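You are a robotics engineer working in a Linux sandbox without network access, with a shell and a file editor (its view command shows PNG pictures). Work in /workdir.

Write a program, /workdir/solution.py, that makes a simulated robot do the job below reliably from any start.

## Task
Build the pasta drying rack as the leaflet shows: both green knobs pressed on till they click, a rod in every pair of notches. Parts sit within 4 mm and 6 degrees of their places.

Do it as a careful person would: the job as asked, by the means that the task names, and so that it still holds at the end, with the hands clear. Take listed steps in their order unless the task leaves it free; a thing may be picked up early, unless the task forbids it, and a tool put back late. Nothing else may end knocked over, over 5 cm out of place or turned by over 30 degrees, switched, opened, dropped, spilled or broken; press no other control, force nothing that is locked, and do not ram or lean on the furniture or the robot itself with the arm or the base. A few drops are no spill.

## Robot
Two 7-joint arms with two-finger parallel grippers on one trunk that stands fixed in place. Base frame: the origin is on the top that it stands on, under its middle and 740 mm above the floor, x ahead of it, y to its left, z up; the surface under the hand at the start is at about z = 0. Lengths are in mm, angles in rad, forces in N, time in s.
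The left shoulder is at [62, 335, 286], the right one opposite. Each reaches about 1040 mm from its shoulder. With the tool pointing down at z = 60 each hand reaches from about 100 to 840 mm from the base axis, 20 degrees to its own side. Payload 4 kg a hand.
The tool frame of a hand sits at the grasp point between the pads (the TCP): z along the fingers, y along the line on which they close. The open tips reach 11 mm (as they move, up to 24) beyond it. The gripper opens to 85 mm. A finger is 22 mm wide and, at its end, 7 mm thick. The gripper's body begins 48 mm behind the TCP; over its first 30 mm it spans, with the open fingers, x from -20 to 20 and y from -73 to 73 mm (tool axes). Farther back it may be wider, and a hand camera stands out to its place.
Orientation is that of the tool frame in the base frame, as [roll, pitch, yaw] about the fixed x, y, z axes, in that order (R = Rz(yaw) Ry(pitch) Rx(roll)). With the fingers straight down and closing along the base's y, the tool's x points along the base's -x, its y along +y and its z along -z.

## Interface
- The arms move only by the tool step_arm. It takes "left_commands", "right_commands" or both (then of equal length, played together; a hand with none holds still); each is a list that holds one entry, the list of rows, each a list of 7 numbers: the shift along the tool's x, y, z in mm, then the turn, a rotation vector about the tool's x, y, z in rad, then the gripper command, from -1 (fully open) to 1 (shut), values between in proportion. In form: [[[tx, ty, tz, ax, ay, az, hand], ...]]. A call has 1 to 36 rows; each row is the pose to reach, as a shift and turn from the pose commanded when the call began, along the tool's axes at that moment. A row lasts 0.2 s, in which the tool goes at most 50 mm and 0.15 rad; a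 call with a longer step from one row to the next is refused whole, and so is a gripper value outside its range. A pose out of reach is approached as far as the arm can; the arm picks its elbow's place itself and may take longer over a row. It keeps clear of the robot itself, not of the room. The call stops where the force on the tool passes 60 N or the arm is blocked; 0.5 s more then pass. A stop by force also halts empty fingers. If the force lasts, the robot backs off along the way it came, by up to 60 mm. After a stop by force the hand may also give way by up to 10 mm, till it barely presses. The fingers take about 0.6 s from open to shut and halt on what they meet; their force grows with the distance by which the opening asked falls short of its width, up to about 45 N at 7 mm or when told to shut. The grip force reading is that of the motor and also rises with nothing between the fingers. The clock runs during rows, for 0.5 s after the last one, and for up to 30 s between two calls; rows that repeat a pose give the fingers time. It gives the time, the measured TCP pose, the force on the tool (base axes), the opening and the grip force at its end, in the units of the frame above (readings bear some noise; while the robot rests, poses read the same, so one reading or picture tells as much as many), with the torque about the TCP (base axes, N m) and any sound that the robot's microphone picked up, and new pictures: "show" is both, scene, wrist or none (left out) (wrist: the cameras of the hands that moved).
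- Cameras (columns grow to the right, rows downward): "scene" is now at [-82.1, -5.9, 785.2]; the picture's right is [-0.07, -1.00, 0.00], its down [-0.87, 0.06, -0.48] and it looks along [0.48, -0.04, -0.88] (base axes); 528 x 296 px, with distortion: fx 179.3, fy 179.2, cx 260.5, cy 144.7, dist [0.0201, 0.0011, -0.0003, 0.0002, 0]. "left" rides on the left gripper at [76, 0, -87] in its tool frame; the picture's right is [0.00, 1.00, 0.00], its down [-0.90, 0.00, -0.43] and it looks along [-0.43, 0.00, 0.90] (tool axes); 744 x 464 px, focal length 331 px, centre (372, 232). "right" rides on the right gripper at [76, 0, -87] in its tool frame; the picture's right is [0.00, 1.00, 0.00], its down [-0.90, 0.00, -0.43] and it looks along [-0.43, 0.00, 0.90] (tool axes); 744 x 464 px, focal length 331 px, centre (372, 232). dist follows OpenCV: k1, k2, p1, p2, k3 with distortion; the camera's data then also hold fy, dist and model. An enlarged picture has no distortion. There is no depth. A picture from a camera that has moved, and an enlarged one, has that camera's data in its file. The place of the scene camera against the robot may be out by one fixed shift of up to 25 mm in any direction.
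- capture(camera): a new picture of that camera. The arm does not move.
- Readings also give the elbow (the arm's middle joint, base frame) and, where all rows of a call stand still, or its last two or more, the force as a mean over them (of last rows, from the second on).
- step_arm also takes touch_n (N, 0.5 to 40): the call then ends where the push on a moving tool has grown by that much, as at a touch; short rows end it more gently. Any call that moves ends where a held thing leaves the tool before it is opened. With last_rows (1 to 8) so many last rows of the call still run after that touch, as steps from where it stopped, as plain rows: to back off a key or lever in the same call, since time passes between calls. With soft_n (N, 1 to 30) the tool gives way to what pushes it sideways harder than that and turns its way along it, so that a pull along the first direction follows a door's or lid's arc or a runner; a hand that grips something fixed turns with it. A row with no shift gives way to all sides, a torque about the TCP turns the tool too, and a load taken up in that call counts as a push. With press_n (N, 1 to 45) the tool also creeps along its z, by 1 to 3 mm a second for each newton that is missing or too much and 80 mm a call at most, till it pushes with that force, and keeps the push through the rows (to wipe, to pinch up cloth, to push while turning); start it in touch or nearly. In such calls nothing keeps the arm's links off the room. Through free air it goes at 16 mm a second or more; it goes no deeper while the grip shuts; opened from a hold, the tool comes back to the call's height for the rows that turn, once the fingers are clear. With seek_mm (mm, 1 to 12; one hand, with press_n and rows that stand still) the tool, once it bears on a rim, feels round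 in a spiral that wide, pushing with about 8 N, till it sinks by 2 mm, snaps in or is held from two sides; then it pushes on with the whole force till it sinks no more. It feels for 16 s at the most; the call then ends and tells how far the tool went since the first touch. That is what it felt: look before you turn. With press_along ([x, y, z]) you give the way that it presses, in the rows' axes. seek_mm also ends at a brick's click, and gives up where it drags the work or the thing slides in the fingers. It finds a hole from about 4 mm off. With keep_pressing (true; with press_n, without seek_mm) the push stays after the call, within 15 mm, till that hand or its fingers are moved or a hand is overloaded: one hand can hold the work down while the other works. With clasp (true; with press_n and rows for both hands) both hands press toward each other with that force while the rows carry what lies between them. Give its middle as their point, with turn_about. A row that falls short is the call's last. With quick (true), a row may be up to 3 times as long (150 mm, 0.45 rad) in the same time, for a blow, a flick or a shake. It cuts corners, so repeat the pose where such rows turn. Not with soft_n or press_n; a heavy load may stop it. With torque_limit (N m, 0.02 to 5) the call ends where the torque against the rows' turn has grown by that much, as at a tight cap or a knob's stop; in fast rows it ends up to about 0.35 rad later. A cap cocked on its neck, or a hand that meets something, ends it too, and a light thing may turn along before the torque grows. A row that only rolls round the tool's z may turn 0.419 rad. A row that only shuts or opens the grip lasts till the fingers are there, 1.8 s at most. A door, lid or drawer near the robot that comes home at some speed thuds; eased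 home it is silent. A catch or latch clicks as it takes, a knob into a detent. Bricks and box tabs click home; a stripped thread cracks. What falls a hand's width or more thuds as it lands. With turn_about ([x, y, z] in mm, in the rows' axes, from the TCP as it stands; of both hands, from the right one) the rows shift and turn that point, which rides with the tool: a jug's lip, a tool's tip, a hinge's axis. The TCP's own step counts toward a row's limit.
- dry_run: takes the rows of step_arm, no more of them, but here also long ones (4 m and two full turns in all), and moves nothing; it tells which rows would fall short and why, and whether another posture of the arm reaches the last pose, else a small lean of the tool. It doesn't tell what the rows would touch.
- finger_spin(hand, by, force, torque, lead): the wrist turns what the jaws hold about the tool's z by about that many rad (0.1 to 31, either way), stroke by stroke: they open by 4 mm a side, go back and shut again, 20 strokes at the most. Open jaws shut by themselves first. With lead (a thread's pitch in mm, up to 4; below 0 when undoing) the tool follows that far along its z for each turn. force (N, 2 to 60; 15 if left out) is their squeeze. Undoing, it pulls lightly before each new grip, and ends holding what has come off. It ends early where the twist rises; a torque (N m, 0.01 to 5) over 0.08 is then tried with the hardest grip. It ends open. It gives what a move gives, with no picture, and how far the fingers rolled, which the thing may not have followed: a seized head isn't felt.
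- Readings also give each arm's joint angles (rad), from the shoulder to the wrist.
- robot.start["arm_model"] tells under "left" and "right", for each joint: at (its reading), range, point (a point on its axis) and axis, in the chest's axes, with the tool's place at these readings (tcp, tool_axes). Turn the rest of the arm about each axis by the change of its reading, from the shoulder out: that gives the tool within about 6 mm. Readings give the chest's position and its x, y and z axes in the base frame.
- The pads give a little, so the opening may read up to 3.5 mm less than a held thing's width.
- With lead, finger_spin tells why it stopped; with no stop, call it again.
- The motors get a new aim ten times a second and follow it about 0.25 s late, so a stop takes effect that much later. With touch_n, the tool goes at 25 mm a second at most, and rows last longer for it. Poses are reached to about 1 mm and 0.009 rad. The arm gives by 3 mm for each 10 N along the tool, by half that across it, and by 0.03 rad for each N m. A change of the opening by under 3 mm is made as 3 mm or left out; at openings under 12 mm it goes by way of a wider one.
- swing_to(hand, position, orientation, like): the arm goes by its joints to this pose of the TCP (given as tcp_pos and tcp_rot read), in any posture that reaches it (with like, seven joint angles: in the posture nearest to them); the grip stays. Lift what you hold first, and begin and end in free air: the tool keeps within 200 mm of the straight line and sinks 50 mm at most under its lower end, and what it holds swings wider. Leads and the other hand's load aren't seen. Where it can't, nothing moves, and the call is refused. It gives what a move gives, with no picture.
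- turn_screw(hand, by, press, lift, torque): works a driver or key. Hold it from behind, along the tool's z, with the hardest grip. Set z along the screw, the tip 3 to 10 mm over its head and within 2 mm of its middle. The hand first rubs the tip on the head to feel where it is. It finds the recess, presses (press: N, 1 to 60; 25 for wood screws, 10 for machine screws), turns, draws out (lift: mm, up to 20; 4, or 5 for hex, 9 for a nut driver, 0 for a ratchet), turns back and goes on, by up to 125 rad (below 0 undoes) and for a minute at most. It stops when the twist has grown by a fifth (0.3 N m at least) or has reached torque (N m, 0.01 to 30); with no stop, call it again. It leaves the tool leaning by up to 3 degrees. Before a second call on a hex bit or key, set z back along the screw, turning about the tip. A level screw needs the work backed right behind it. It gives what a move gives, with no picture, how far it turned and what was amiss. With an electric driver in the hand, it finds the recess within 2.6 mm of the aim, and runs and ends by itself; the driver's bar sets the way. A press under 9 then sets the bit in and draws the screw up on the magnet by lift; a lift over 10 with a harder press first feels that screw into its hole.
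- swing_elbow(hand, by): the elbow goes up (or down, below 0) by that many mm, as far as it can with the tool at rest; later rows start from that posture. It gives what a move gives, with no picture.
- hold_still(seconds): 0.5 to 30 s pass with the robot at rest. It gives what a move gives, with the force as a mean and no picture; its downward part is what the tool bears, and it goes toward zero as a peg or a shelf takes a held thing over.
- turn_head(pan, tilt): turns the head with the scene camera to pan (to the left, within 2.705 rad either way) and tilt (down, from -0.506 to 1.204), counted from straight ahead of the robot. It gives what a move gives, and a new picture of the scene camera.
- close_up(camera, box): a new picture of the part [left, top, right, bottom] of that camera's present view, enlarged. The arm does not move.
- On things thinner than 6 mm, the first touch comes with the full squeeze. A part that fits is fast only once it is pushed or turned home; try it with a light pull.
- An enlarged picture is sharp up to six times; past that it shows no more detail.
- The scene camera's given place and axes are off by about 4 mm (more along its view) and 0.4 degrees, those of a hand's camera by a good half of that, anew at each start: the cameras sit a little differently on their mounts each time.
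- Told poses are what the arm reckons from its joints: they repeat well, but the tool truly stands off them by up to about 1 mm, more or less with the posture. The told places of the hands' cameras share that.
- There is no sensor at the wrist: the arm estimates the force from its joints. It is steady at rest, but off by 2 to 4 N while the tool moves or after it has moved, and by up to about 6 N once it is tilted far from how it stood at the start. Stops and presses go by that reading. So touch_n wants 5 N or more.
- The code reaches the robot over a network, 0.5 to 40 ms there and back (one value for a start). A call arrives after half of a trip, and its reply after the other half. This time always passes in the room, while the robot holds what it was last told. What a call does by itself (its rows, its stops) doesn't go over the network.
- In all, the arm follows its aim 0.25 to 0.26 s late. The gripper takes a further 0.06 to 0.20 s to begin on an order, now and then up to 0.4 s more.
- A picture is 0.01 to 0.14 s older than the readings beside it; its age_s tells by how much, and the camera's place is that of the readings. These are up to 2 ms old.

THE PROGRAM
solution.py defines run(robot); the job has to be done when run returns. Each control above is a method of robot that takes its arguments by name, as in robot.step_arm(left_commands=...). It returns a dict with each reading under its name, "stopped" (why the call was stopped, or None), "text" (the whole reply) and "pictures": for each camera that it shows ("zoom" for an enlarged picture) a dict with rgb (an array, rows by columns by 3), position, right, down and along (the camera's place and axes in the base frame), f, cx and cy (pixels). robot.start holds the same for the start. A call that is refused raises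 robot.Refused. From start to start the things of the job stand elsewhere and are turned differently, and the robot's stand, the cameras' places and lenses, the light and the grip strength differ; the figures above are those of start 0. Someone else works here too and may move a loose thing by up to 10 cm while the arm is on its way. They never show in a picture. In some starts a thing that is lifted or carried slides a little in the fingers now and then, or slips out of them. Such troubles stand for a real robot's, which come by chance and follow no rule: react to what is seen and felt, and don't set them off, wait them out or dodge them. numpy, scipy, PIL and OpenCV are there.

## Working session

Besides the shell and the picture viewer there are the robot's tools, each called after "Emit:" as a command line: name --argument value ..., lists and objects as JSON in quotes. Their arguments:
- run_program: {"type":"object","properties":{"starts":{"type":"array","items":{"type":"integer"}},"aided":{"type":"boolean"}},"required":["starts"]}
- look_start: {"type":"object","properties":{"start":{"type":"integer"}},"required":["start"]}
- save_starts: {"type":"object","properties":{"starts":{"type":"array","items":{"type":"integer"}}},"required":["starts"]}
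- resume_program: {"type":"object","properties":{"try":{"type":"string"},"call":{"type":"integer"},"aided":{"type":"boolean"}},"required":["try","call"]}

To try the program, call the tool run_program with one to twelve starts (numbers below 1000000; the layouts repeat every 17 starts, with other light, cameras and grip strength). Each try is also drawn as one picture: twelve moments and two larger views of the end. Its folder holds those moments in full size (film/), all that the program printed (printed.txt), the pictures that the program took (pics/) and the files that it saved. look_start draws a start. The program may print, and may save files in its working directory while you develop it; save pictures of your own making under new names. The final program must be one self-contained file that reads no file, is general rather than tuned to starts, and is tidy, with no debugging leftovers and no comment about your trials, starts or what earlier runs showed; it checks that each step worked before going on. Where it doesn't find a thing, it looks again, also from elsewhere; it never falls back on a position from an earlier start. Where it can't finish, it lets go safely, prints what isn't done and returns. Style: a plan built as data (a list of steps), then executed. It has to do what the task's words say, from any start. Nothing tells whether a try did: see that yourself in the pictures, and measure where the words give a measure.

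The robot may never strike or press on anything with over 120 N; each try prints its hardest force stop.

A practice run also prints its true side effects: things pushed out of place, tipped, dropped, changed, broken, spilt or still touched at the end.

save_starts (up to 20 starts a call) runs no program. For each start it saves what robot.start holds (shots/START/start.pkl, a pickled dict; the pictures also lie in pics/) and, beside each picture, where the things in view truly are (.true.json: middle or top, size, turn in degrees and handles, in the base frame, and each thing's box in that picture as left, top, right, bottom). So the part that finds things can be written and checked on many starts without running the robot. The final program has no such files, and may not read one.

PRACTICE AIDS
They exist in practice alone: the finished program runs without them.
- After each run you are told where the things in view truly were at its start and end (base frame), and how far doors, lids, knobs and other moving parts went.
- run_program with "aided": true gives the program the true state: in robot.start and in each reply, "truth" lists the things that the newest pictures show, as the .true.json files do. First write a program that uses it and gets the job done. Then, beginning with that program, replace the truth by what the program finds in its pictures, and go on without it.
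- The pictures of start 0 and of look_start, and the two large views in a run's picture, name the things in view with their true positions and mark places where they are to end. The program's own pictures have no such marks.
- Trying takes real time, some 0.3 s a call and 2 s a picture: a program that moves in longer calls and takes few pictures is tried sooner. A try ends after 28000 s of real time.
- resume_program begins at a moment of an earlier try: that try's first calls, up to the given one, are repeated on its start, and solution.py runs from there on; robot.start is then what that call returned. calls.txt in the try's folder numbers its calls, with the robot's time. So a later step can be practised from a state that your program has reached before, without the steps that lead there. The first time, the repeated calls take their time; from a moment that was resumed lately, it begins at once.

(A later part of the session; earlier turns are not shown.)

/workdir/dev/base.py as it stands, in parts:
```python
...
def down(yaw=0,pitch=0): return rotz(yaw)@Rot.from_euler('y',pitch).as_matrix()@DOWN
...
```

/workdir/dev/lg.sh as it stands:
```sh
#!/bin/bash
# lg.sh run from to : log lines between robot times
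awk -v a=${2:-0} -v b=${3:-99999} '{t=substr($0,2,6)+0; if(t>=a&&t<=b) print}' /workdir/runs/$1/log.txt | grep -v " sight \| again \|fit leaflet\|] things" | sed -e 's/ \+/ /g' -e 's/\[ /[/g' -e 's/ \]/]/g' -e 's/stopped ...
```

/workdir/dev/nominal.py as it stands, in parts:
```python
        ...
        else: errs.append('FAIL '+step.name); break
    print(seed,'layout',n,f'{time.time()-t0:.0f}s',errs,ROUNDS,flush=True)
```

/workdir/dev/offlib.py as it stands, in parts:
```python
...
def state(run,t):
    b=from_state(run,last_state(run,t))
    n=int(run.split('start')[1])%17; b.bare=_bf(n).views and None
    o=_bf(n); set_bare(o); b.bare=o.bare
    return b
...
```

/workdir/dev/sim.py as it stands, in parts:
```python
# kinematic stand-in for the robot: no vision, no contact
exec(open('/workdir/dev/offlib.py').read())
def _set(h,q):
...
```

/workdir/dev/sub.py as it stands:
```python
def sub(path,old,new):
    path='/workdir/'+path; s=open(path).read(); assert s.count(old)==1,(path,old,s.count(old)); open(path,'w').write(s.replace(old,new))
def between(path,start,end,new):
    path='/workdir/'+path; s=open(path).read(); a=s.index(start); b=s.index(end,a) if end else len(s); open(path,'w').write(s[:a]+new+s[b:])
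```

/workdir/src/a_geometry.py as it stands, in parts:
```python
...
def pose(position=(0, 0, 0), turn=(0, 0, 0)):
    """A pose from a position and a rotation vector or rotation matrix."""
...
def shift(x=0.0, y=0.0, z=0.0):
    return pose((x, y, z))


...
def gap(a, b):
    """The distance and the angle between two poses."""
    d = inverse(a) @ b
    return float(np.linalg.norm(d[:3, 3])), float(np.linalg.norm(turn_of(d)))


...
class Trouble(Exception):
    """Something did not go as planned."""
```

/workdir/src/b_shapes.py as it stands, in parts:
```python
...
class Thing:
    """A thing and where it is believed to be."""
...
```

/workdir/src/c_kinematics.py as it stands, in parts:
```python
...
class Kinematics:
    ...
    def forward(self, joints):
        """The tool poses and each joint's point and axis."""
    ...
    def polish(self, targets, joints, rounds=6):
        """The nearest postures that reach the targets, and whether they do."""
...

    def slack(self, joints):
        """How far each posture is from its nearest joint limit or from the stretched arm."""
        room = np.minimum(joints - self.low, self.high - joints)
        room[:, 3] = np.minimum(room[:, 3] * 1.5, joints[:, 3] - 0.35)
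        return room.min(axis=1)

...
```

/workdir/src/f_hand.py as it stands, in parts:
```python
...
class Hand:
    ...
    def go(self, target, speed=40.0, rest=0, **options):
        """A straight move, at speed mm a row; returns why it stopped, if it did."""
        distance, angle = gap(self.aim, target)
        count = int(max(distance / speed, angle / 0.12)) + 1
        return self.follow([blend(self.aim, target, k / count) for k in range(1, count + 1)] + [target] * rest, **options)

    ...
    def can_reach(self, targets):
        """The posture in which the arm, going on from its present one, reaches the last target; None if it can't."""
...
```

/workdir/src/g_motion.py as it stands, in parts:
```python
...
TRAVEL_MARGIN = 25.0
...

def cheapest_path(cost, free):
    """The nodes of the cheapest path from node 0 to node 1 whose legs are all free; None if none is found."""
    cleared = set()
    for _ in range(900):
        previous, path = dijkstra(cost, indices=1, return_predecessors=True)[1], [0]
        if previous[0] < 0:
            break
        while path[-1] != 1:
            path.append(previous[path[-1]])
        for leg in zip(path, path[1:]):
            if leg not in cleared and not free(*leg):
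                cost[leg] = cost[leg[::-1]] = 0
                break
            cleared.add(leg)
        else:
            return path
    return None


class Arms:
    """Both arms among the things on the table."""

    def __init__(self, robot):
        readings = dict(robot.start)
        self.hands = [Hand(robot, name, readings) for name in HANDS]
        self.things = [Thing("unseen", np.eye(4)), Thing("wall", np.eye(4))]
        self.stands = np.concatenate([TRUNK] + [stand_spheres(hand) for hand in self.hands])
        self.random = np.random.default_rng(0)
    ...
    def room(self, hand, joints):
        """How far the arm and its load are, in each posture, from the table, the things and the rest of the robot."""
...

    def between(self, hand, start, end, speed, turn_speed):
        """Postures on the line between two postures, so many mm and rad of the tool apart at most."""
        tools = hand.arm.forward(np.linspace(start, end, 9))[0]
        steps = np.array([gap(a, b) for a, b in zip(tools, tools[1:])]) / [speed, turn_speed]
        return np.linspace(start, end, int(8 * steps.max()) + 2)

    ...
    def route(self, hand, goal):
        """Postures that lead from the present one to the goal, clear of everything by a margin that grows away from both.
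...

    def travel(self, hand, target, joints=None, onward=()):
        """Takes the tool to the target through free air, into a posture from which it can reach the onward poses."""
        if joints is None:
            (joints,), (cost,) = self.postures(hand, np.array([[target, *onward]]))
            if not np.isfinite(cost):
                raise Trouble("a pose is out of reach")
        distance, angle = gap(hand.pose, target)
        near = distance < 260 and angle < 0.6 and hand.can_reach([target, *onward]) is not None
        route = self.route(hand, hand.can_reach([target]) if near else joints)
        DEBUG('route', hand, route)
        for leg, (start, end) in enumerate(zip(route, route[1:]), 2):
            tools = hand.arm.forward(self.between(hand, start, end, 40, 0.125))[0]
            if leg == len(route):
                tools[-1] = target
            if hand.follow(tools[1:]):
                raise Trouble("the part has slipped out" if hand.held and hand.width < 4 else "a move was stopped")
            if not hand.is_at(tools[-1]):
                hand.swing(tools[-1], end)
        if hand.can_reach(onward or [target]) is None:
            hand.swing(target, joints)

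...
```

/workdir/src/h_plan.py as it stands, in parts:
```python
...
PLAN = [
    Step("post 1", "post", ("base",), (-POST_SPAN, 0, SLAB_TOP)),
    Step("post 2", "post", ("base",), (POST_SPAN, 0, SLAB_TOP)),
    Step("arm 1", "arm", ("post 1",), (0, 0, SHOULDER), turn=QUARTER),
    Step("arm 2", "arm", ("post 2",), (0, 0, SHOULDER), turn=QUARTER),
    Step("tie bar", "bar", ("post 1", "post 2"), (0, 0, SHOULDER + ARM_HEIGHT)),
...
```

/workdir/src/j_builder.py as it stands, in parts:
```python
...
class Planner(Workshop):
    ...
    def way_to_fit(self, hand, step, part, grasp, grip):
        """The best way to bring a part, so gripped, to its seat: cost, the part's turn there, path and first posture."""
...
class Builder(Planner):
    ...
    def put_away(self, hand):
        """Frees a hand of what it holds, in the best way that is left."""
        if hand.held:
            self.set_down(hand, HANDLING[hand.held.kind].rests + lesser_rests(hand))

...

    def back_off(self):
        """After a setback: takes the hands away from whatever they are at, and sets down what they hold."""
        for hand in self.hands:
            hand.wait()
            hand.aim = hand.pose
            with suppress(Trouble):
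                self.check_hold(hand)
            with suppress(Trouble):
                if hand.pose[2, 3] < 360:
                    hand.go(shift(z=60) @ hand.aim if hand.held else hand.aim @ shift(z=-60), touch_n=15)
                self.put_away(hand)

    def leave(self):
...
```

```bash
cd /workdir && cat > /tmp/e6.py <<'EOF'
exec(open('/workdir/dev/sub.py').read())
between('src/g_motion.py','def cheapest_path(cost, free):','class Arms:','''class Way:
    """The search for a way between two postures of an arm.

    The way keeps clear of everything by a margin that grows away from its ends; where it is narrow, by a share of that.
    """

    def __init__(self, arms, hand, goal):
        self.arms, self.hand, self.share = arms, hand, 1.0
        self.ends = np.array([hand.joints, goal])
        self.end_points, room = self.points(self.ends), arms.room(hand, self.ends)
        self.allowed = np.minimum(0.7 * room, room - 3)

    def points(self, joints):
        return self.hand.arm.forward(np.array(joints))[0][:, :3, 3]

    def distances(self, some, others):
        return cdist(self.points(some), self.points(others)) / 200 + cdist(some, others)

    def is_clear(self, joints):
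        away = np.maximum(cdist(self.points(joints), self.end_points) - 15, 0)
        wanted = np.minimum(np.maximum(self.allowed, 0) + 0.15 * away, TRAVEL_MARGIN)
        return self.arms.room(self.hand, joints) >= (self.share * wanted + np.minimum(self.allowed + 0.3 * away, 0)).min(axis=1)

    def advance(self, start, end):
        """The end posture if the straight way to it is free, else one well short of where it is blocked."""
        joints = self.hand.arm.between(start, end, 15, 0.07)
        clear = self.is_clear(joints)
        return end if clear.all() else joints[int(0.7 * clear.argmin())]

    def detours(self):
        """Postures above the line between the ends, scattered round it, and drawn lengthwise from the start."""
        hand, random = self.hand, self.arms.random
        along = hand.pose[:3, :3] @ Thing(hand.held.kind, hand.grip).axis if hand.held else hand.pose[:3, 0]
        lifts = [(share, Z * height) for share in np.linspace(0, 1, 5) for height in range(50, 400, 60)]
        draws = [(0, along * length + Z * height) for length in range(-270, 271, 60) for height in (-25, 0, 120, 240)]
        sizes = np.minimum(random.uniform(0.15, 1.8, (300, 1)), 1)
        scattered = zip(random.uniform(-0.5, 1.5, 300).clip(0, 1), sizes * random.uniform((-170, -170, -30), (170, 170, 330), (300, 3)))
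        shares, moves = (np.array(column) for column in zip(*lifts, *draws, *scattered))
        joints = self.ends[0] + shares[:, None] * (self.ends[1] - self.ends[0])
        tools = hand.arm.forward(joints)[0]
        tools[:, :3, 3] += moves
        tools[-150:, :3, :3] = Rotation.from_rotvec(sizes[-150:] * random.normal(0, 0.2, (150, 3))).as_matrix() @ tools[-150:, :3, :3]
        joints, reached = hand.arm.polish(tools, joints)
        return joints[reached & (hand.arm.slack(joints) > 0.08) & (tools[:, 2, 3] < 620)]

    def shortest(self, stops):
        """The shortest free way that goes by some of these postures, roomy ones by choice; None if none is found."""
        tightness = 40 / np.r_[99, 99, np.clip(self.arms.room(self.hand, stops), TRAVEL_MARGIN, 99)]
        nodes, cleared = np.r_[self.ends, stops], set()
        cost = self.distances(nodes, nodes) * (tightness + tightness[:, None]) + 0.8
        for _ in range(250):
            previous, path = dijkstra(cost, indices=1, return_predecessors=True)[1], [0]
            if previous[0] < 0:
                break
            while path[-1] != 1:
                path.append(previous[path[-1]])
            for leg in zip(path, path[1:]):
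                if leg not in cleared and not np.array_equal(self.advance(*nodes[list(leg)]), nodes[leg[1]]):
                    cost[leg] = cost[leg[::-1]] = 0
                    break
                cleared.add(leg)
            else:
                return nodes[path]
        return None

    def threaded(self, targets):
        """A way found by growing free branches from both ends toward the targets till two meet; None if none do."""
        trees = [[[end]] for end in self.ends]
        for target in targets:
            tips = []
            for tree in sorted(trees, key=len):
                branch = tree[self.distances([target], [branch[-1] for branch in tree]).argmin()]
                target = self.advance(branch[-1], target)
                if np.array_equal(target, branch[-1]):
                    break
                tree.append(branch + [target])
                tips.append(target)
            if len(tips) == 2 and np.array_equal(*tips):
                return np.array(trees[0][-1] + trees[1][-1][-2::-1])
        return None

    def find(self):
        """The postures at the corners of the way."""
        for self.share in (1.0, 0.8, 0.6, 0.45, 0.3, 0.2):
            if np.array_equal(self.advance(*self.ends), self.ends[1]):
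                return self.ends
            detours = self.detours()
            way = self.shortest(detours[self.is_clear(detours)])
            if way is None:
                way = self.threaded(self.arms.random.permutation(np.r_[detours, self.detours(), self.detours()]))
                shorter = None if way is None else self.shortest(way[1:-1])
                way = way if shorter is None else shorter
            if way is not None:
                return way
        raise Trouble("there is no free way")


''')
between('src/g_motion.py','    def between(self, hand, start','    def travel(','')
sub('src/g_motion.py','route = self.route(hand, hand.can_reach([target]) if near else joints)','route = Way(self, hand, hand.can_reach([target]) if near else joints).find()')
sub('src/g_motion.py','self.between(hand, start, end, 40, 0.125)','hand.arm.between(start, end, 40, 0.125)')
sub('src/c_kinematics.py','''    def slack(self, joints):''','''    def between(self, start, end, distance, angle):
        """Postures on the line between two postures, so many mm and rad of the tool apart at most."""
        tools = self.forward(np.linspace(start, end, 9))[0]
        steps = np.array([gap(a, b) for a, b in zip(tools, tools[1:])]) / [distance, angle]
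        return np.linspace(start, end, int(8 * steps.max()) + 2)

    def slack(self, joints):''')
EOF
cp src/g_motion.py /tmp/g_motion_prm.py; cp src/c_kinematics.py /tmp/c_kin_prm.py; python3 /tmp/e6.py; cat > /tmp/t.py <<'EOF'
exec(open('/workdir/dev/offlib.py').read())
b=state('022_start65',977); h=b.hands[0]; step=PLAN[-1]
cost,twin,path,joints=b.way_to_fit(h,step,h.held,h.grasp,h.grip)
for k in range(8):
    t0=time.time(); w=Way(b,h,joints)
    try: r=w.find(); print(w.share,f'{time.time()-t0:.0f}s',w.points(r).round().tolist())
    except Trouble as e: print(e)
EOF
OMP_NUM_THREADS=1 python3 /tmp/t.py
```

```text
0.8 9s [[210.0, -414.0, 133.0], [214.0, -487.0, 262.0], [269.0, -129.0, 421.0], [264.0, -33.0, 355.0]]
0.45 28s [[210.0, -414.0, 133.0], [220.0, -441.0, 159.0], [241.0, -130.0, 457.0], [264.0, -33.0, 355.0]]
0.45 22s [[210.0, -414.0, 133.0], [332.0, -454.0, 346.0], [264.0, -33.0, 355.0]]
there is no free way
0.8 9s [[210.0, -414.0, 133.0], [349.0, -547.0, 229.0], [235.0, -274.0, 455.0], [264.0, -33.0, 355.0]]
there is no free way
0.3 46s [[210.0, -414.0, 133.0], [220.0, -386.0, 188.0], [208.0, -399.0, 241.0], [261.0, -134.0, 599.0], [264.0, -33.0, 355.0]]
0.6 29s [[210.0, -414.0, 133.0], [254.0, -368.0, 227.0], [227.0, -332.0, 264.0], [194.0, -195.0, 342.0], [264.0, -33.0, 355.0]]
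```

```bash
cd /workdir && cat > /tmp/e7.py <<'EOF'
exec(open('/workdir/dev/sub.py').read())
sub('src/g_motion.py','''    def shortest(self, stops):''','''    def variants(self, count):
        """Postures at random round both ends, the tool pointing more or less down."""
        arm, random = self.hand.arm, self.arms.random
        joints = self.ends[random.integers(2, size=count)] + random.normal(0, [0.3, 0.3, 0.1, 0.3, 0.3, 0.3, 0.9], (count, 7))
        return joints[(arm.slack(joints) > 0.08) & (arm.forward(joints)[0][:, 2, 2] < -0.6)]

    def shortest(self, stops):''')
sub('src/g_motion.py','''np.r_[detours, self.detours(), self.detours()]''','''np.r_[detours, self.variants(900)]''')
EOF
python3 /tmp/e7.py; OMP_NUM_THREADS=1 python3 /tmp/t.py
```

```text
1.0 7s [[210.0, -414.0, 133.0], [279.0, -486.0, 215.0], [378.0, -364.0, 502.0], [264.0, -33.0, 355.0]]
1.0 11s [[210.0, -414.0, 133.0], [456.0, -421.0, 142.0], [506.0, -193.0, 407.0], [264.0, -33.0, 355.0]]
0.8 24s [[210.0, -414.0, 133.0], [342.0, -483.0, 266.0], [264.0, -33.0, 355.0]]
1.0 9s [[210.0, -414.0, 133.0], [436.0, -476.0, 223.0], [535.0, -326.0, 416.0], [264.0, -33.0, 355.0]]
1.0 6s [[210.0, -414.0, 133.0], [278.0, -428.0, 177.0], [288.0, -376.0, 409.0], [264.0, -33.0, 355.0]]
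1.0 6s [[210.0, -414.0, 133.0], [322.0, -388.0, 200.0], [387.0, -364.0, 377.0], [166.0, -108.0, 376.0], [264.0, -33.0, 355.0]]
1.0 6s [[210.0, -414.0, 133.0], [495.0, -417.0, 262.0], [446.0, -265.0, 387.0], [264.0, -33.0, 355.0]]
1.0 4s [[210.0, -414.0, 133.0], [302.0, -419.0, 333.0], [264.0, -33.0, 355.0]]
```

```bash
cd /workdir && cat > /tmp/e8.py <<'EOF'
exec(open('/workdir/dev/sub.py').read())
sub('src/j_builder.py','''                if hand.pose[2, 3] < 360:
                    hand.go(shift(z=60) @ hand.aim if hand.held else hand.aim @ shift(z=-60), touch_n=15)
                self.put_away(hand)
''','''                self.withdraw(hand)
                self.put_away(hand)
''')
sub('src/j_builder.py','''    def back_off(self):''','''    def withdraw(self, hand):
        """Lifts what a hand holds, or draws its empty fingers back, unless that leaves it less room."""
        target = shift(z=60) @ hand.aim if hand.held else hand.aim @ shift(z=-60)
        joints = hand.can_reach([target])
        if hand.pose[2, 3] < 360 and joints is not None:
            before, after = self.room(hand, np.array([hand.joints, joints]))
            if after > min(before, TRAVEL_MARGIN):
                hand.go(target, touch_n=15)

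    def back_off(self):''')
EOF
python3 /tmp/e8.py; grep "DROP\|TROUBLE" runs/022_start59/log.txt | cut -c1-160; t=$(grep "fingers met" runs/022_start59/log.txt | head -1 | cut -c2-7); bash dev/lg.sh 022_start59 $(python3 -c "print($t-40)") 1700 210 | grep -v "inspect\|route"
```

```text
[ 134.1] DROP plan {'rod 1': 3.7373972208998656, 'rod 4': 3.2985875155322644, 'knob 1': 3.5840656607845434}
[ 367.9] DROPPED knob 1 [307.5 -19.6 340.8] rpy[ 179.8    0.2 -167.9]
[ 369.6] TROUBLE Trouble('the part has slipped out') ['_carry_out:2220', 'carry_out:2079', '_insert2:2224', 'insert:1999', 'sight:1975', 'travel:1335']
[ 753.6] DROPPED rod 1 [223.1 -77.  323.3] rpy[179.9  -0.1  11.5]
[ 755.3] TROUBLE Trouble('the part has slipped out') ['_carry_out:2220', 'carry_out:2079', '_insert2:2224', 'insert:1999', 'sight:1975', 'travel:1335']
[1028.7] DROPPED rod 4 [ 347.7 -200.6  314.8] rpy[-177.3    7.4   46.9]
[1030.2] TROUBLE Trouble('the part has slipped out') ['_carry_out:2220', 'carry_out:2079', '_insert2:2224', 'insert:1999', 'sight:1975', 'travel:1335']
[1156.8] TROUBLE Trouble('the fingers met something') ['_carry_out:2220', 'carry_out:2072', 'seize:1916']
[1279.7] TROUBLE Trouble('the fingers met something') ['_carry_out:2220', 'carry_out:2072', 'seize:1916']
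[1400.4] TROUBLE Trouble('the fingers met something') ['_carry_out:2220', 'carry_out:2072', 'seize:1916']
[1527.5] TROUBLE Trouble('the fingers met something') ['_carry_out:2220', 'carry_out:2072', 'seize:1916']
[1151.7] fit examine rod [339.2 -349.6 27.4] rpy[-0. 6. 11.1] sup 0.98 fill 0.97 found 755 miss 16 len 770 #131 moved [-0.4 0.2 -0.6] rpy[-0. 0.4 0.] 
[1156.8] reply right [389.2 -339.6 48.1] rpy[179.8 6.1 10.9] w 24.0 F [-2.5 1.5 0.] ["touch
[1156.8] TROUBLE Trouble('the fingers met something') ['_carry_out:2220', 'carry_out:2072', 'seize:1916']
[1240.4] STEP rod 4 cpu 244
[1240.4] choice right cost 5.6 thing [340. -350. 28.] grasp (-50, 0) lean 0.0 tool [390. -340.5 35.] rpy[180. 5.7 11.1] setdown False q [0.13 0.37 0. 2.03 0.01 0.84 0.06]
[1275.3] fit examine rod [339.7 -350.2 25.9] rpy[-0. 5.9 11.1] sup 0.98 fill 0.98 found 768 miss 13 len 780 #145 moved [-0. 0.2 -1.8] rpy[0. 0.2 -0.] 
[1279.7] reply right [390.3 -338.5 44.1] rpy[179.9 6. 11.1] w 23.6 F [-1. 0.3 1.2] ["touch
[1279.7] TROUBLE Trouble('the fingers met something') ['_carry_out:2220', 'carry_out:2072', 'seize:1916']
[1360.4] STEP rod 4 cpu 268
[1360.4] choice right cost 6.3 thing [340. -351. 28.] grasp (-50, 0) lean 0 tool [390.6 -340.9 42.6] rpy[180. 5.7 11.] setdown False q [0.12 0.35 0. 2.02 0.01 0.87 0.06]
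[1395.8] fit examine rod [339.6 -350.5 26.9] rpy[-0. 6. 11.] sup 0.98 fill 0.96 found 767 miss 18 len 785 #159 moved [-0.1 0.3 -1.] rpy[-0. 0.3 0.] 
[1400.4] reply right [390.9 -340.4 47.8] rpy[-179.9 6. 10.9] w 24.0 F [-1.9 0.2 -0.7] ["touch
[1400.4] TROUBLE Trouble('the fingers met something') ['_carry_out:2220', 'carry_out:2072', 'seize:1916']
[1488.1] STEP rod 4 cpu 293
[1488.1] choice right cost 5.1 thing [340. -351. 28.] grasp (-50, 0) lean 0.0 tool [390. -340.9 35.3] rpy[180. 5.6 11.] setdown False q [-0.14 0.4 0. 1.97 0.04 0.86 0.3]
[1523.1] fit examine rod [339.8 -350.4 26.4] rpy[-0. 5.7 11.] sup 0.99 fill 0.97 found 786 miss 4 len 790 #173 moved [0. 0.3 -1.6] rpy[0. 0. -0.] 
[1527.5] reply right [391.3 -341.6 49.4] rpy[179.8 5.5 11.2] w 24.0 F [-2.3 -0.2 0.4] ["touch
[1527.5] TROUBLE Trouble('the fingers met something') ['_carry_out:2220', 'carry_out:2072', 'seize:1916']
[1609.3] STEP rod 4 cpu 316
[1609.3] choice left cost 5.4 thing [340. -351. 28.] grasp (-50, 0) lean 0.0 tool [291.6 -357. 44.8] rpy[-165.6 -5.6 -169.1] setdown False q [1.14 0.81 -0. 1.24 -0.2 0.88 1.9]
[1638.3] fit examine rod [340.3 -351.1 26.9] rpy[-0. 5.8 11.] sup 0.99 fill 0.97 found 769 miss 10 len 780 #187 moved [0.4 -0.4 -1.1] rpy[-0. 0.2 0.] 
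[1645.7] fit held rod (1) [340.7 -352.8 30.3] rpy[-14.7 5.5 11.3] sup 0.98 fill 0.98 found 163 miss 3 len 167 #188 moved [-0.7 -0.2 2.9] rpy[0. -0.7 0.]  grip [-50.6 -0.2 10.9] rpy[-180. 0.7 180.]
[1656.0] fit held rod (1) [248. 45.2 334.9] rpy[-0.5 0.3 -168.6] sup 1.00 fill 1.00 found 281 miss 0 len 281 #189 moved [-0. -0. -0.3] rpy[0. -0.2 -0.1]  grip [-50.6 -0.2 11.2] rpy[-180. 0.9 -179.9]
[1658.5] fit held rod (1) [336.3 64.1 285.1] rpy[-0.5 0.9 -168.6] sup 0.98 fill 1.00 found 327 miss 6 len 333 #190 moved [-0. -0. -0.5] rpy[-0. 0.5 -0.]  grip [-50.6 -0.2 11.7] rpy[-180. 0.4 -179.9]
[1658.5] fit mate arm [247.7 -31.1 222.2] rpy[1.3 0.2 102.6] sup 0.94 fill 0.97 found 576 miss 34 len 325 #191 moved [-0. 0.2 -0.1] rpy[0.3 0.1 0.1] 
[1658.5] fit mate arm [454.3 12.7 222.5] rpy[0.1 -0. 101.7] sup 0.99 fill 0.81 found 1170 miss 28 len 589 #192 moved [0.2 0.3 0.7] rpy[1. 0.1 -0.1] 
[1662.9] insert rod 4 short 3.6 rel [0.2 -0.3 3.6] rpy[-0.5 0.3 -0.] F [-0.1 -1.4 3.]
[1667.2] STEP rod 5 cpu 320
[1667.2] choice left cost 6.9 thing [217. -283. 26.] grasp (-50, 0) lean 0.0 tool [220.6 -333. 39.] rpy[-180. -0.4 -86.2] setdown False q [1.26 1.1 -0. 0.54 -0. 1.5 0.24]
[1675.8] fit examine rod [217.1 -274.5 26.5] rpy[-0. 0.2 94.2] sup 1.00 fill 0.99 found 743 miss 3 len 747 #194 moved [8.7 -0.5 0.2] rpy[-0. -0.2 0.4] 
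[1683.8] fit held rod (1) [218. -275.5 28.8] rpy[-0.1 0.4 94.5] sup 1.00 fill 1.00 found 170 miss 0 len 170 #195 moved [-1.6 -0.1 2.6] rpy[0. 0.3 0.1]  grip [-50.1 -0.1 11.1] rpy[-180. -0.3 179.9]
[1691.4] fit held rod (1) [187.8 -155.6 306.] rpy[0.1 0.9 -168.5] sup 0.99 fill 1.00 found 338 miss 4 len 342 #196 moved [-0.1 -0.1 -2.2] rpy[-0. 0.5 -0.1]  grip [-50. -0.2 13.3] rpy[180. -0.8 -179.9]
[1694.6] fit held rod (1) [373.9 -117. 283.4] rpy[-0.1 0.3 -168.6] sup 1.00 fill 1.00 found 340 miss 0 len 340 #197 moved [-0. 0. -0.2] rpy[-0. 0. 0.]  grip [-50. -0.2 13.5] rpy[180. -0.8 -180.]
[1694.6] fit mate arm [249.1 -30.8 222.5] rpy[0.3 -0.1 102.4] sup 1.00 fill 0.88 found 999 miss 88 len 537 #198 moved [-0.1 -1.4 0.3] rpy[-1. -0.3 -0.2] 
[1694.6] fit mate arm [454.7 13. 222.2] rpy[0.1 0.1 101.7] sup 0.98 fill 0.77 found 843 miss 19 len 426 #199 moved [0.2 -0.5 -0.3] rpy[0. 0.1 -0.] 
```

```bash
cd /workdir && for n in 64 66 63 62 60; do echo "== $n"; grep -n "TROUBLE" runs/022_start$n/log.txt | grep -v "slipped\|is seen" | cut -d: -f1 | while read l; do sed -n "1,${l}p" runs/022_start$n/log.txt | grep -v " sight \|inspect\|\] things" | tail -5 | sed -e 's/ \+/ /g' -e 's/spread \[[^]]*\]//' | cut -c1-250; echo; done; done
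```

```text
== 64
[ 422.3] setdown [218.5 501.3 128. ] rpy[60. 90. 0.]
[ 428.1] STEP arm 2 cpu 134
[ 428.1] choice right cost 7.4 thing [225. 490. 128.] grasp (0, np.float64(2.9387521266228163)) lean -0.6 tool [233.1 476. 137.1] rpy[-180. -55.6 120. ] setdown True q [ 1.01 0.86 0. 1.35 -1.28 0.86 1.95]
[ 447.6] fit examine arm [225.4 471.2 145.7] rpy[-85. 90. 20.3] sup 0.31 fill 0.08 found 230 miss 936 len 882 #33 moved [-17.7 -9.1 29.5] rpy[-165.3 -0. 0. ] 
[ 447.6] TROUBLE Trouble("the arm isn't where it was") ['_carry_out:2220', 'carry_out:2070', 'approach:1903', 'examine:1896']

[ 763.8] fit held rod (1) [390.1 -41.7 282.9] rpy[ -0.4 -0.4 -90.2] sup 0.99 fill 0.60 found 363 miss 2 len 365 #69 moved [0. 0. 0.5] rpy[-0. -0.2 0. ]  grip [-49.4 0. 11.9] rpy[ 180. 0.2 -180. ]
[ 763.8] fit mate arm [ 350.6 -145.8 222.3] rpy[ 0.4 -0. 179.9] sup 1.00 fill 0.93 found 1820 miss 100 len 917 #70 moved [ 0.2 -0.8 -0.2] rpy[0.5 0. 0. ] 
[ 763.8] fit mate arm [351.2 64.6 222.2] rpy[ 0.1 -0. 179.6] sup 0.96 fill 0.93 found 1567 miss 104 len 750 #71 moved [ 0.2 -0.4 -0.2] rpy[0.1 0.1 0.1] 
[ 766.8] DROPPED rod 1 [390.3 9.5 268.1] rpy[-179.6 -0.3 89.8]
[ 768.5] TROUBLE Trouble('a move fell short') ['_carry_out:2220', 'carry_out:2079', '_insert2:2224', 'insert:2004', 'align:1988', 'move:1083']

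== 66
[ 220.9] fit leaflet [526. 19. 4.5] rpy[ 60.3 0. -88.5] sup 0.84 fill 0.96 found 3961 miss 629 len 4265 
[ 220.9] STEP post 1 cpu 98
[ 220.9] choice left cost 3.7 thing [364. 149. 33.] grasp (-46.75000000000001, np.float64(3.8137521266228163)) lean -0.6 tool [367. 179.8 49.5] rpy[179.6 35.6 83.5] setdown True q [-0.33 0.41 0. 2.31 -0.76 0.88 -0.5 ]
[ 260.9] fit examine post [348.1 9.4 35.6] rpy[-163.8 88.9 -80.3] sup 0.58 fill 0.57 found 610 miss 432 len 700 #7 moved [ 0.5 0.1 -15.3] rpy[ 0.1 -0.1 -0. ] 
[ 260.9] TROUBLE Trouble("the post isn't where it was") ['_carry_out:2220', 'carry_out:2070', 'approach:1903', 'examine:1896']

[ 405.8] fit leaflet [525.9 18.8 4.8] rpy[ 60.4 -0.1 -88.5] sup 0.82 fill 0.96 found 7733 miss 1467 len 8479 
[ 405.8] STEP post 1 cpu 258
[ 405.8] choice left cost 4.6 thing [363. 136. 35.] grasp (-46.75000000000001, np.float64(3.8137521266228163)) lean -0.6 tool [366. 167.5 51.8] rpy[179.2 35.4 83.1] setdown True q [-0.29 0.39 0. 2.32 -0.78 0.86 -0.51]
[ 446.9] fit examine post [348.3 9.8 35.7] rpy[-148. 88.8 -64.4] sup 0.59 fill 0.57 found 638 miss 445 len 740 #12 moved [ 2. 0.1 -2.6] rpy[-0. 0. -0.] 
[ 446.9] TROUBLE Trouble("the post isn't where it was") ['_carry_out:2220', 'carry_out:2070', 'approach:1903', 'examine:1896']

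[ 591.2] choice left cost 10.5 thing [358. 91. 36.] grasp (-3, 180) lean -0.61 tool [349.7 22.3 50.7] rpy[179.2 -53.8 84.3] setdown False q [ 1.26 1.18 0. 0.89 0.37 1.94 -2.75]
[ 631.9] fit examine post [371.1 212. 32.1] rpy[ 31.7 89. -64.6] sup 0.93 fill 0.87 found 1110 miss 101 len 861 #17 moved [1.6 0. 2.6] rpy[-0. 0.4 0. ] 
[ 638.8] fit held post (1) [371.3 211.5 32. ] rpy[ 0.7 88.7 -95.8] sup 0.91 fill 0.89 found 317 miss 34 len 304 #18 moved [1.5 1.6 0.7] rpy[ 0.4 -0.8 -0.2]  grip [ 98.8 1.6 166.6] rpy[-179.7 -34.1 -179.8]
[ 640.3] reply left [350.4 19.4 106.6] rpy[179.6 -54.4 84.2] w 0.0 F [ 1.1 -1. -2.1] ['stopped in row 5 (left hand): the held thing left the tool; the commanded pose is now the measured one']
[ 640.3] TROUBLE Trouble('a move fell short') ['_carry_out:2220', 'carry_out:2075', 'move:1083']

[1000.5] insert post 1 short -0.5 rel [ 0.2 0.2 -0.5] rpy[-0.1 0.2 0. ] F [0. 0.5 5.2]
[1005.4] STEP post 2 cpu 662
[1005.4] choice left cost 0.1 thing [ 435. -105. 125.] grasp (0, 190) lean 0.0 tool [ 435. -105. 205.] rpy[180. 0. 30.] setdown False q [ 0.84 0.53 0. 1.14 -0. 1.48 -1.36]
[1011.4] fit examine post [ 430.8 -107.5 18.8] rpy[-0. -0. 62.3] sup 0.18 fill 0.00 found 118 miss 795 len 579 #37 moved [-4.9 -0.1 18.8] rpy[-0. -0. 32.3] 
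[1011.4] TROUBLE Trouble("the post isn't where it was") ['_carry_out:2220', 'carry_out:2070', 'approach:1903', 'examine:1896']

[1406.1] fit held arm (1) [439.9 80.1 307.1] rpy[ 0. -0. 121.3] sup 0.99 fill 0.98 found 673 miss 12 len 356 #68 moved [ 0.2 0.1 -0.3] rpy[ 0.1 -0.1 -0. ]  grip [57.1 0.1 28.1] rpy[-179.9 0.1 179.7]
[1408.6] fit held arm (1) [382.3 45.3 284.3] rpy[ 0.1 -0.1 121.3] sup 0.99 fill 0.99 found 671 miss 21 len 361 #69 moved [ 0. 0.1 -0.1] rpy[ 0.1 -0. 0. ]  grip [57. 0.2 28.2] rpy[-179.9 0.1 179.7]
[1408.6] fit mate post [410.5 60.8 21.6] rpy[-0. -0. 31.8] sup 0.96 fill 0.52 found 1566 miss 134 len 751 #70 moved [-0.1 0.7 -0.6] rpy[ 0.2 -0.1 -1.1] 
[1411.7] DROPPED arm 2 [380.4 110.3 303.3] rpy[-179.9 0. -59. ]
[1413.4] TROUBLE Trouble('a move fell short') ['_carry_out:2220', 'carry_out:2079', '_insert2:2224', 'insert:2004', 'align:1988', 'move:1083']

[2096.3] route left [[130.0, 670.0, 401.0], [107.0, -141.0, 361.0], [107.0, -141.0, 131.0]]
[2110.6] fit examine rod [ 22.7 -124.5 5.8] rpy[ 0. 0.2 26.3] sup 0.81 fill 0.95 found 572 miss 138 len 710 #166 moved [ 0.6 2. -0.3] rpy[0. 0.4 0.6] 
[2118.0] fit held rod (1) [ 22.3 -123.9 7.9] rpy[ -0.1 -0.4 -153.9] sup 1.00 fill 1.00 found 139 miss 0 len 139 #167 moved [-0.6 0.2 2.1] rpy[ 0. -0.5 -0.2]  grip [-69.8 0.2 18.1] rpy[-180. 0.5 -179.8]
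[2119.3] reply left [ 85.8 -93.6 71.8] rpy[180. 0.4 26.3] w 0.0 F [1.1 1.1 0. ] ['stopped in row 4 (left hand): the held thing left the tool; the commanded pose is now the measured one']
[2119.3] TROUBLE Trouble('a move fell short') ['_carry_out:2220', 'carry_out:2075', 'move:1083']

== 63
[ 431.9] insert arm 1 short -0.2 rel [-1.1 0.4 -0.2] rpy[0.1 0.4 0.1] F [-1. -0.8 6.5]
[ 436.9] STEP arm 2 cpu 125
[ 436.9] choice right cost 0.6 thing [307. 350. 22.] grasp (57, 13) lean 0 tool [310.6 292.8 37.6] rpy[-180. 0.1 93.2] setdown False q [1.26 0.97 0. 0.84 0. 1.34 0.37]
[ 445.9] fit examine arm [306.6 351. 9.1] rpy[-0. -0.3 93.4] sup 1.00 fill 0.87 found 1412 miss 29 len 724 #30 moved [ 1.4 0.7 -0. ] rpy[-0.1 -0.4 0.2] 
[ 455.5] TROUBLE Trouble("the arm wasn't caught") ['_carry_out:2220', 'carry_out:2072', 'seize:1923']

[ 772.5] STEP arm 2 cpu 259
[ 772.5] choice left cost 10.1 thing [365. 175. 128.] grasp (92, np.float64(3.6912306852005656)) lean 0.87 tool [365. 160.9 232.3] rpy[180. 40.2 -90. ] setdown True q [0.89 0.65 0. 1.14 0.44 1.89 0.71]
[ 772.5] route right [[298.0, 175.0, 61.0], [346.0, -349.0, 449.0], [130.0, -670.0, 400.0]]
[ 793.1] fit examine arm [373.9 158.8 72.8] rpy[-84.6 88.4 8.5] sup 0.40 fill 0.38 found 394 miss 788 len 863 #50 moved [55.2 8.9 29.2] rpy[176.9 0.2 1.5] 
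[ 793.1] TROUBLE Trouble("the arm isn't where it was") ['_carry_out:2220', 'carry_out:2070', 'approach:1903', 'examine:1896']

== 62
[ 425.2] fit leaflet [535.9 -68. 5.2] rpy[ 60.3 0.2 -90.3] sup 0.74 fill 0.84 found 5711 miss 1731 len 7196 
[ 425.2] STEP tie bar cpu 92
[ 425.2] choice left cost 1.8 thing [540. 183. 12.] grasp (-30, 6) lean 0.0 tool [544.5 212.2 33.2] rpy[180. -0.4 80.8] setdown False q [ 0.25 0.52 -0. 1.75 0.01 0.87 -1.67]
[ 464.4] fit examine bar [539.5 182.6 3.8] rpy[ 0. -0.1 80.7] sup 0.95 fill 0.97 found 819 miss 212 len 806 #42 moved [-0.3 0.1 -2.4] rpy[ 0. 0.3 -0.1] 
[ 473.2] TROUBLE Trouble("the bar wasn't caught") ['_carry_out:2220', 'carry_out:2072', 'seize:1923']

== 60
[ 999.0] STEP rod 4 cpu 195
[ 999.0] choice left cost 4.6 thing [ 295. -255. 30.] grasp (-50, 0) lean 0.0 tool [ 298. -305. 42.7] rpy[-180. -0.3 -86.1] setdown False q [ 1.28 1. 0. 0.75 -0. 1.39 0.22]
[1031.1] fit examine rod [ 294.2 -256.9 26.9] rpy[-0. 0.2 94. ] sup 0.94 fill 0.99 found 747 miss 46 len 793 #125 moved [-1.7 0.5 -3.2] rpy[-0. -0.1 0.1] 
[1034.9] reply left [ 297.7 -308.6 67.2] rpy[179.8 -0.4 -85.9] w 24.0 F [-0.5 -2.6 2.7] ["stopped in row 2 (left hand): the force on the tool changed by as much as was asked; the commanded pose now lies on the row's line, as far along as the tool got
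[1034.9] TROUBLE Trouble('the fingers met something') ['_carry_out:2220', 'carry_out:2072', 'seize:1916']
```

```bash
cd /workdir && bash dev/lg.sh 022_start63 436 1130 230 | grep -v "inspect"; grep "base again" runs/022_start63/log.txt | cut -c1-100;  awk '$2>444 && $2<462' runs/022_start63/calls.txt
```

```text
[436.9] STEP arm 2 cpu 125
[436.9] choice right cost 0.6 thing [307. 350. 22.] grasp (57, 13) lean 0 tool [310.6 292.8 37.6] rpy[-180. 0.1 93.2] setdown False q [1.26 0.97 0. 0.84 0. 1.34 0.37]
[445.9] fit examine arm [306.6 351. 9.1] rpy[-0. -0.3 93.4] sup 1.00 fill 0.87 found 1412 miss 29 len 724 #30 moved [1.4 0.7 -0.] rpy[-0.1 -0.4 0.2] 
[455.5] TROUBLE Trouble("the arm wasn't caught") ['_carry_out:2220', 'carry_out:2072', 'seize:1923']
[460.5] route right [[310.0, 293.0, 157.0], [315.0, 204.0, 277.0], [130.0, -670.0, 400.0]]
[553.9] STEP arm 2 cpu 190
[553.9] choice right cost 2.0 thing [245. 357. 21.] grasp (57, 13) lean 0 tool [248.2 300.1 36.7] rpy[-180. 0.1 93.3] setdown False q [1.21 1.05 0. 0.65 0. 1.44 0.42]
[588.6] route right [[131.0, -669.0, 400.0], [350.0, 190.0, 213.0], [298.0, 303.0, 142.0]]
[604.0] fit examine arm [244.8 357.5 7.8] rpy[0. 0.4 93.4] sup 0.95 fill 0.79 found 1381 miss 75 len 720 #38 moved [0.5 -0. -0.3] rpy[-0. 0.3 0.] 
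[611.2] fit held arm (1) [245.2 357.9 8.6] rpy[0.1 -0. -86.5] sup 1.00 fill 0.97 found 411 miss 1 len 194 #39 moved [-1.1 -0.1 0.5] rpy[-0. 0.5 0.1]  grip [57.8 -0.1 28.] rpy[180. -0.5 179.9]
[618.1] reply right [422.2 123.7 282.8] rpy[179.6 -1. -36.6] w 29.9 F [-0.2 0.7 0.5] ['heard: thud']
[618.1] DROPPED arm 2 [422.2 123.7 282.8] rpy[179.6 -1. -36.6]
[619.6] TROUBLE Trouble('the part has slipped out') ['_carry_out:2220', 'carry_out:2079', '_insert2:2224', 'insert:1999', 'sight:1975', 'travel:1335']
[703.8] STEP arm 2 cpu 253
[703.8] choice right cost 8.2 thing [393. 66. 30.] grasp (110, np.float64(4.688752126622816)) lean -0.6 tool [301.2 110.5 34.1] rpy[169.1 26.1 -30.4] setdown True q [0.79 1.02 0. 0.94 -0.38 1.51 -1.19]
[738.6] route right [[131.0, -670.0, 401.0], [298.0, 120.0, 378.0], [372.0, 149.0, 118.0]]
[751.7] fit examine arm [399.2 77.7 27.9] rpy[80.1 -7.7 -24.2] sup 0.99 fill 0.89 found 847 miss 6 len 534 #47 moved [0. -0.1 -0.6] rpy[-0. 0. -0.] 
[758.6] fit held arm (1) [398.9 77.8 27.6] rpy[-79.9 7.6 156.] sup 1.00 fill 0.92 found 211 miss 1 len 135 #48 moved [0.8 0.3 -0.1] rpy[0.1 -0.1 -0.2]  grip [93.1 -13.1 -41.8] rpy[90.2 -34.2 179.8]
[760.3] route right [[301.0, 111.0, 96.0], [352.0, 83.0, 114.0], [347.0, 175.0, 87.0]]
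[766.4] fit held arm (1) [364.6 187.3 187.8] rpy[73.9 89.8 -16.3] sup 1.00 fill 0.92 found 210 miss 0 len 135 #49 moved [-0.1 0.1 0.] rpy[0.1 0. -0.1]  grip [93.3 -13.1 -41.8] rpy[90.3 -34.1 179.9]
[766.4] setdown [365. 188. 128.] rpy[90. 90. 0.]
[769.7] reply right [347.3 174.7 27.2] rpy[-179.9 -55.8 0.4] w 26.0 F [0.7 -0.4 0.7] ["touch
[772.5] STEP arm 2 cpu 259
[772.5] choice left cost 10.1 thing [365. 175. 128.] grasp (92, np.float64(3.6912306852005656)) lean 0.87 tool [365. 160.9 232.3] rpy[180. 40.2 -90.] setdown True q [0.89 0.65 0. 1.14 0.44 1.89 0.71]
[772.5] route right [[298.0, 175.0, 61.0], [346.0, -349.0, 449.0], [130.0, -670.0, 400.0]]
[793.1] fit examine arm [373.9 158.8 72.8] rpy[-84.6 88.4 8.5] sup 0.40 fill 0.38 found 394 miss 788 len 863 #50 moved [55.2 8.9 29.2] rpy[176.9 0.2 1.5] 
[793.1] TROUBLE Trouble("the arm isn't where it was") ['_carry_out:2220', 'carry_out:2070', 'approach:1903', 'examine:1896']
[876.9] STEP arm 2 cpu 334
[876.9] choice left cost 4.2 thing [467. 203. 17.] grasp (0, np.float64(4.688752126622816)) lean -0.6 tool [458.7 198.2 34.8] rpy[179.9 36.7 -151.8] setdown True q [0.96 0.54 0. 2.13 1.1 0.73 0.75]
[913.0] fit examine arm [461.2 213.9 18.7] rpy[94.9 -2.5 28.2] sup 0.96 fill 0.88 found 1259 miss 44 len 741 #58 moved [0. 1.3 0.4] rpy[4.8 -0.1 0.1] 
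[923.0] fit held arm (1) [461.2 213.5 18.5] rpy[94.6 -2.5 28.2] sup 1.00 fill 0.95 found 341 miss 0 len 198 #59 moved [-0.5 -0.8 -0.2] rpy[-0.1 -0. 0.2]  grip [3.7 13.2 20.8] rpy[-90.1 -34.2 -180.]
[924.8] route left [[459.0, 197.0, 98.0], [262.0, 457.0, 185.0], [138.0, 500.0, 197.0]]
[936.7] fit held arm (1) [148.9 478. 188.8] rpy[-84.5 89.7 -24.5] sup 0.99 fill 0.89 found 463 miss 7 len 266 #60 moved [0.1 -0. 0.] rpy[-0.1 0. 0.]  grip [3.6 13.2 20.9] rpy[-90.2 -34.2 180.]
[936.7] setdown [148.5 478.7 128.] rpy[-60. 90. 0.]
[940.1] reply left [139.3 499.7 136.7] rpy[-179.8 -56.1 -30.3] w 26.0 F [-0.7 -0.2 -0.2] ["touch
[942.7] STEP arm 2 cpu 342
[942.7] choice left cost 9.9 thing [155. 490. 128.] grasp (92, np.float64(3.6912306852005656)) lean 0.87 tool [162. 502.2 232.3] rpy[180. 40.2 60.] setdown True q [-1.15 0.44 0. 1.52 0.07 1.88 0.1]
[953.5] fit examine arm [148.7 478.5 128.] rpy[152.4 89.9 -147.3] sup 1.00 fill 0.81 found 1831 miss 80 len 859 #61 moved [-0. -0.3 -0.1] rpy[-0.3 0.1 0.1] 
[960.4] fit held arm (1) [148.1 478.8 128.3] rpy[169.6 -89.9 70.5] sup 1.00 fill 0.87 found 526 miss 45 len 251 #62 moved [-0.3 0.6 0.4] rpy[-0.1 -0.1 -0.2]  grip [47. 0.6 96.9] rpy[-179.9 49.9 -179.7]
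[962.0] route left [[162.0, 503.0, 294.0], [205.0, 555.0, 230.0], [294.0, 560.0, 86.0]]
[968.9] fit held arm (1) [189.4 560.5 59.7] rpy[-0. 0.1 -0.3] sup 1.00 fill 0.81 found 785 miss 21 len 368 #63 moved [-0. -0.1 0.] rpy[0. 0.1 0.1]  grip [47.1 0.5 96.9] rpy[-179.9 49.8 -179.8]
[968.9] setdown [190. 560. 0.] rpy[0. 0. 0.]
[973.2] reply left [292.6 559.8 26.3] rpy[179.8 -50.1 -180.] w 22.0 F [0.4 -2.7 2.5] ["touch
[976.0] STEP arm 2 cpu 346
[976.0] choice left cost 5.4 thing [190. 560. 13.] grasp (57, 13) lean 0 tool [247. 560. 28.5] rpy[180. 0. 180.] setdown False q [-0.77 0.19 0. 2.34 -0. 0.62 -2.37]
[981.9] fit examine arm [189.3 559.6 0.2] rpy[0. -0.1 -0.2] sup 1.00 fill 0.94 found 1433 miss 23 len 713 #64 moved [-0.7 -0.4 0.2] rpy[0. -0.1 -0.2] 
[988.8] fit held arm (1) [189.3 558.5 -0.] rpy[0.1 -0.2 0.2] sup 1.00 fill 1.00 found 383 miss 0 len 186 #65 moved [-0.5 0.2 -0.7] rpy[0. -0.2 0.1]  grip [58. 0.2 29.1] rpy[-180. 0.2 179.9]
[990.7] route left [[247.0, 559.0, 91.0], [397.0, 304.0, 235.0], [463.0, 34.0, 336.0]]
[1000.5] fit held arm (1) [471.9 -23.6 307.4] rpy[-0.1 0.3 96.8] sup 1.00 fill 1.00 found 673 miss 3 len 366 #66 moved [0. -0. -0.1] rpy[0. 0. 0.]  grip [58. 0.2 29.2] rpy[-180. 0.2 179.9]
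[1003.0] fit held arm (1) [405.6 -30.8 284.3] rpy[-0.2 0.3 96.8] sup 1.00 fill 1.00 found 684 miss 4 len 366 #67 moved [0. -0. 0.] rpy[-0.1 0. 0.]  grip [58. 0.2 29.1] rpy[179.9 0.2 179.8]
[1003.0] fit mate post [434.2 -28.4 21.4] rpy[0. -0.1 6.6] sup 0.98 fill 0.56 found 1642 miss 66 len 754 #68 moved [-0. -0.2 -0.4] rpy[0.1 -0.1 -0.] 
[1009.6] insert arm 2 short 0.1 rel [-0.5 -0.5 0.1] rpy[-0. 0.5 -0.4] F [-1.2 -0.1 4.8]
[1014.8] STEP tie bar cpu 349
[1014.8] choice left cost 0.6 thing [364. 353. 15.] grasp (-30, 6) lean 0.0 tool [365.6 323.3 35.5] rpy[-180. -0.3 -86.7] setdown False q [0. 0.35 0. 2.05 -0.01 0.74 1.52]
[1014.8] route left [[428.0, 29.0, 334.0], [407.0, 257.0, 272.0], [415.0, 327.0, 141.0]]
[1021.7] fit examine bar [363.8 353.2 7.3] rpy[-0. -0.2 93.2] sup 1.00 fill 0.91 found 1052 miss 3 len 822 #70 moved [0.1 0.1 -1.4] rpy[-0. -0.5 -0.2] 
[1028.5] fit held bar (1) [363.5 353.1 7.6] rpy[-0. -0.8 93.] sup 1.00 fill 0.98 found 262 miss 0 len 230 #71 moved [0.3 0.3 -0.2] rpy[0. -0.3 -0.]  grip [-28.3 0.3 27.5] rpy[-180. 0.3 -180.]
[1030.2] route left [[365.0, 325.0, 97.0], [454.0, 268.0, 384.0], [494.0, -50.0, 330.0]]
[1037.0] fit held bar (1) [522.4 -47.8 299.6] rpy[0.6 0.7 6.5] sup 1.00 fill 0.79 found 484 miss 0 len 409 #72 moved [0.2 0.1 -0.1] rpy[0. 0.8 0.2]  grip [-28.5 0.4 27.7] rpy[-180. -0.4 179.9]
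[1038.9] DROPPED tie bar [365.7 -41.9 329.7] rpy[-178.5 0.2 -174.8]
[1040.6] TROUBLE Trouble('the part has slipped out') ['_carry_out:2220', 'carry_out:2079', '_insert2:2224', 'insert:1999', 'sight:1975', 'travel:1335']
[1120.7] STEP tie bar cpu 390
[1120.7] choice left cost 4.5 thing [508. 11. 6.] grasp (-60, 6) lean 0 tool [499.7 70.1 26.8] rpy[180. 0.2 97.8] setdown False q [0.47 0.72 -0. 1.38 -0. 1.04 -2.18]
[1120.7] route left [[400.0, 90.0, 370.0], [426.0, 94.0, 368.0], [549.0, 77.0, 132.0]]
[ 277.9]   fit base again [322.8 -30.7  -0.1] rpy[-0.  -0.1 12.1] sup 0.93 fill 0.78 found 11700 mis
[ 553.9]   fit base again [322.7 -30.7  -0.4] rpy[-0.  -0.  12.1] sup 0.92 fill 0.78 found 9596 miss
[ 703.8]   fit base again [322.8 -30.6  -0.2] rpy[-0.  -0.  12.1] sup 0.87 fill 0.70 found 9135 miss
[ 876.9]   fit base again [330.  -40.1  -0.2] rpy[-0.1 -0.   6.5] sup 0.92 fill 0.80 found 9437 miss
[1120.7]   fit base again [330.1 -40.   -0.2] rpy[-0.  -0.   6.4] sup 0.92 fill 0.79 found 9088 miss
[1762.2]   fit base again [330.1 -40.    0. ] rpy[-0.  -0.   6.4] sup 0.91 fill 0.77 found 6427 miss
254 444.9 s step_arm
255 445.9 s hold_still
256 445.9 s capture
257 447.4 s step_arm
258 448.5 s step_arm
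259 450.7 s step_arm
260 452.6 s step_arm
261 454.2 s step_arm
262 455.5 s step_arm
263 456.5 s hold_still
264 457.5 s hold_still
265 460.5 s step_arm
```

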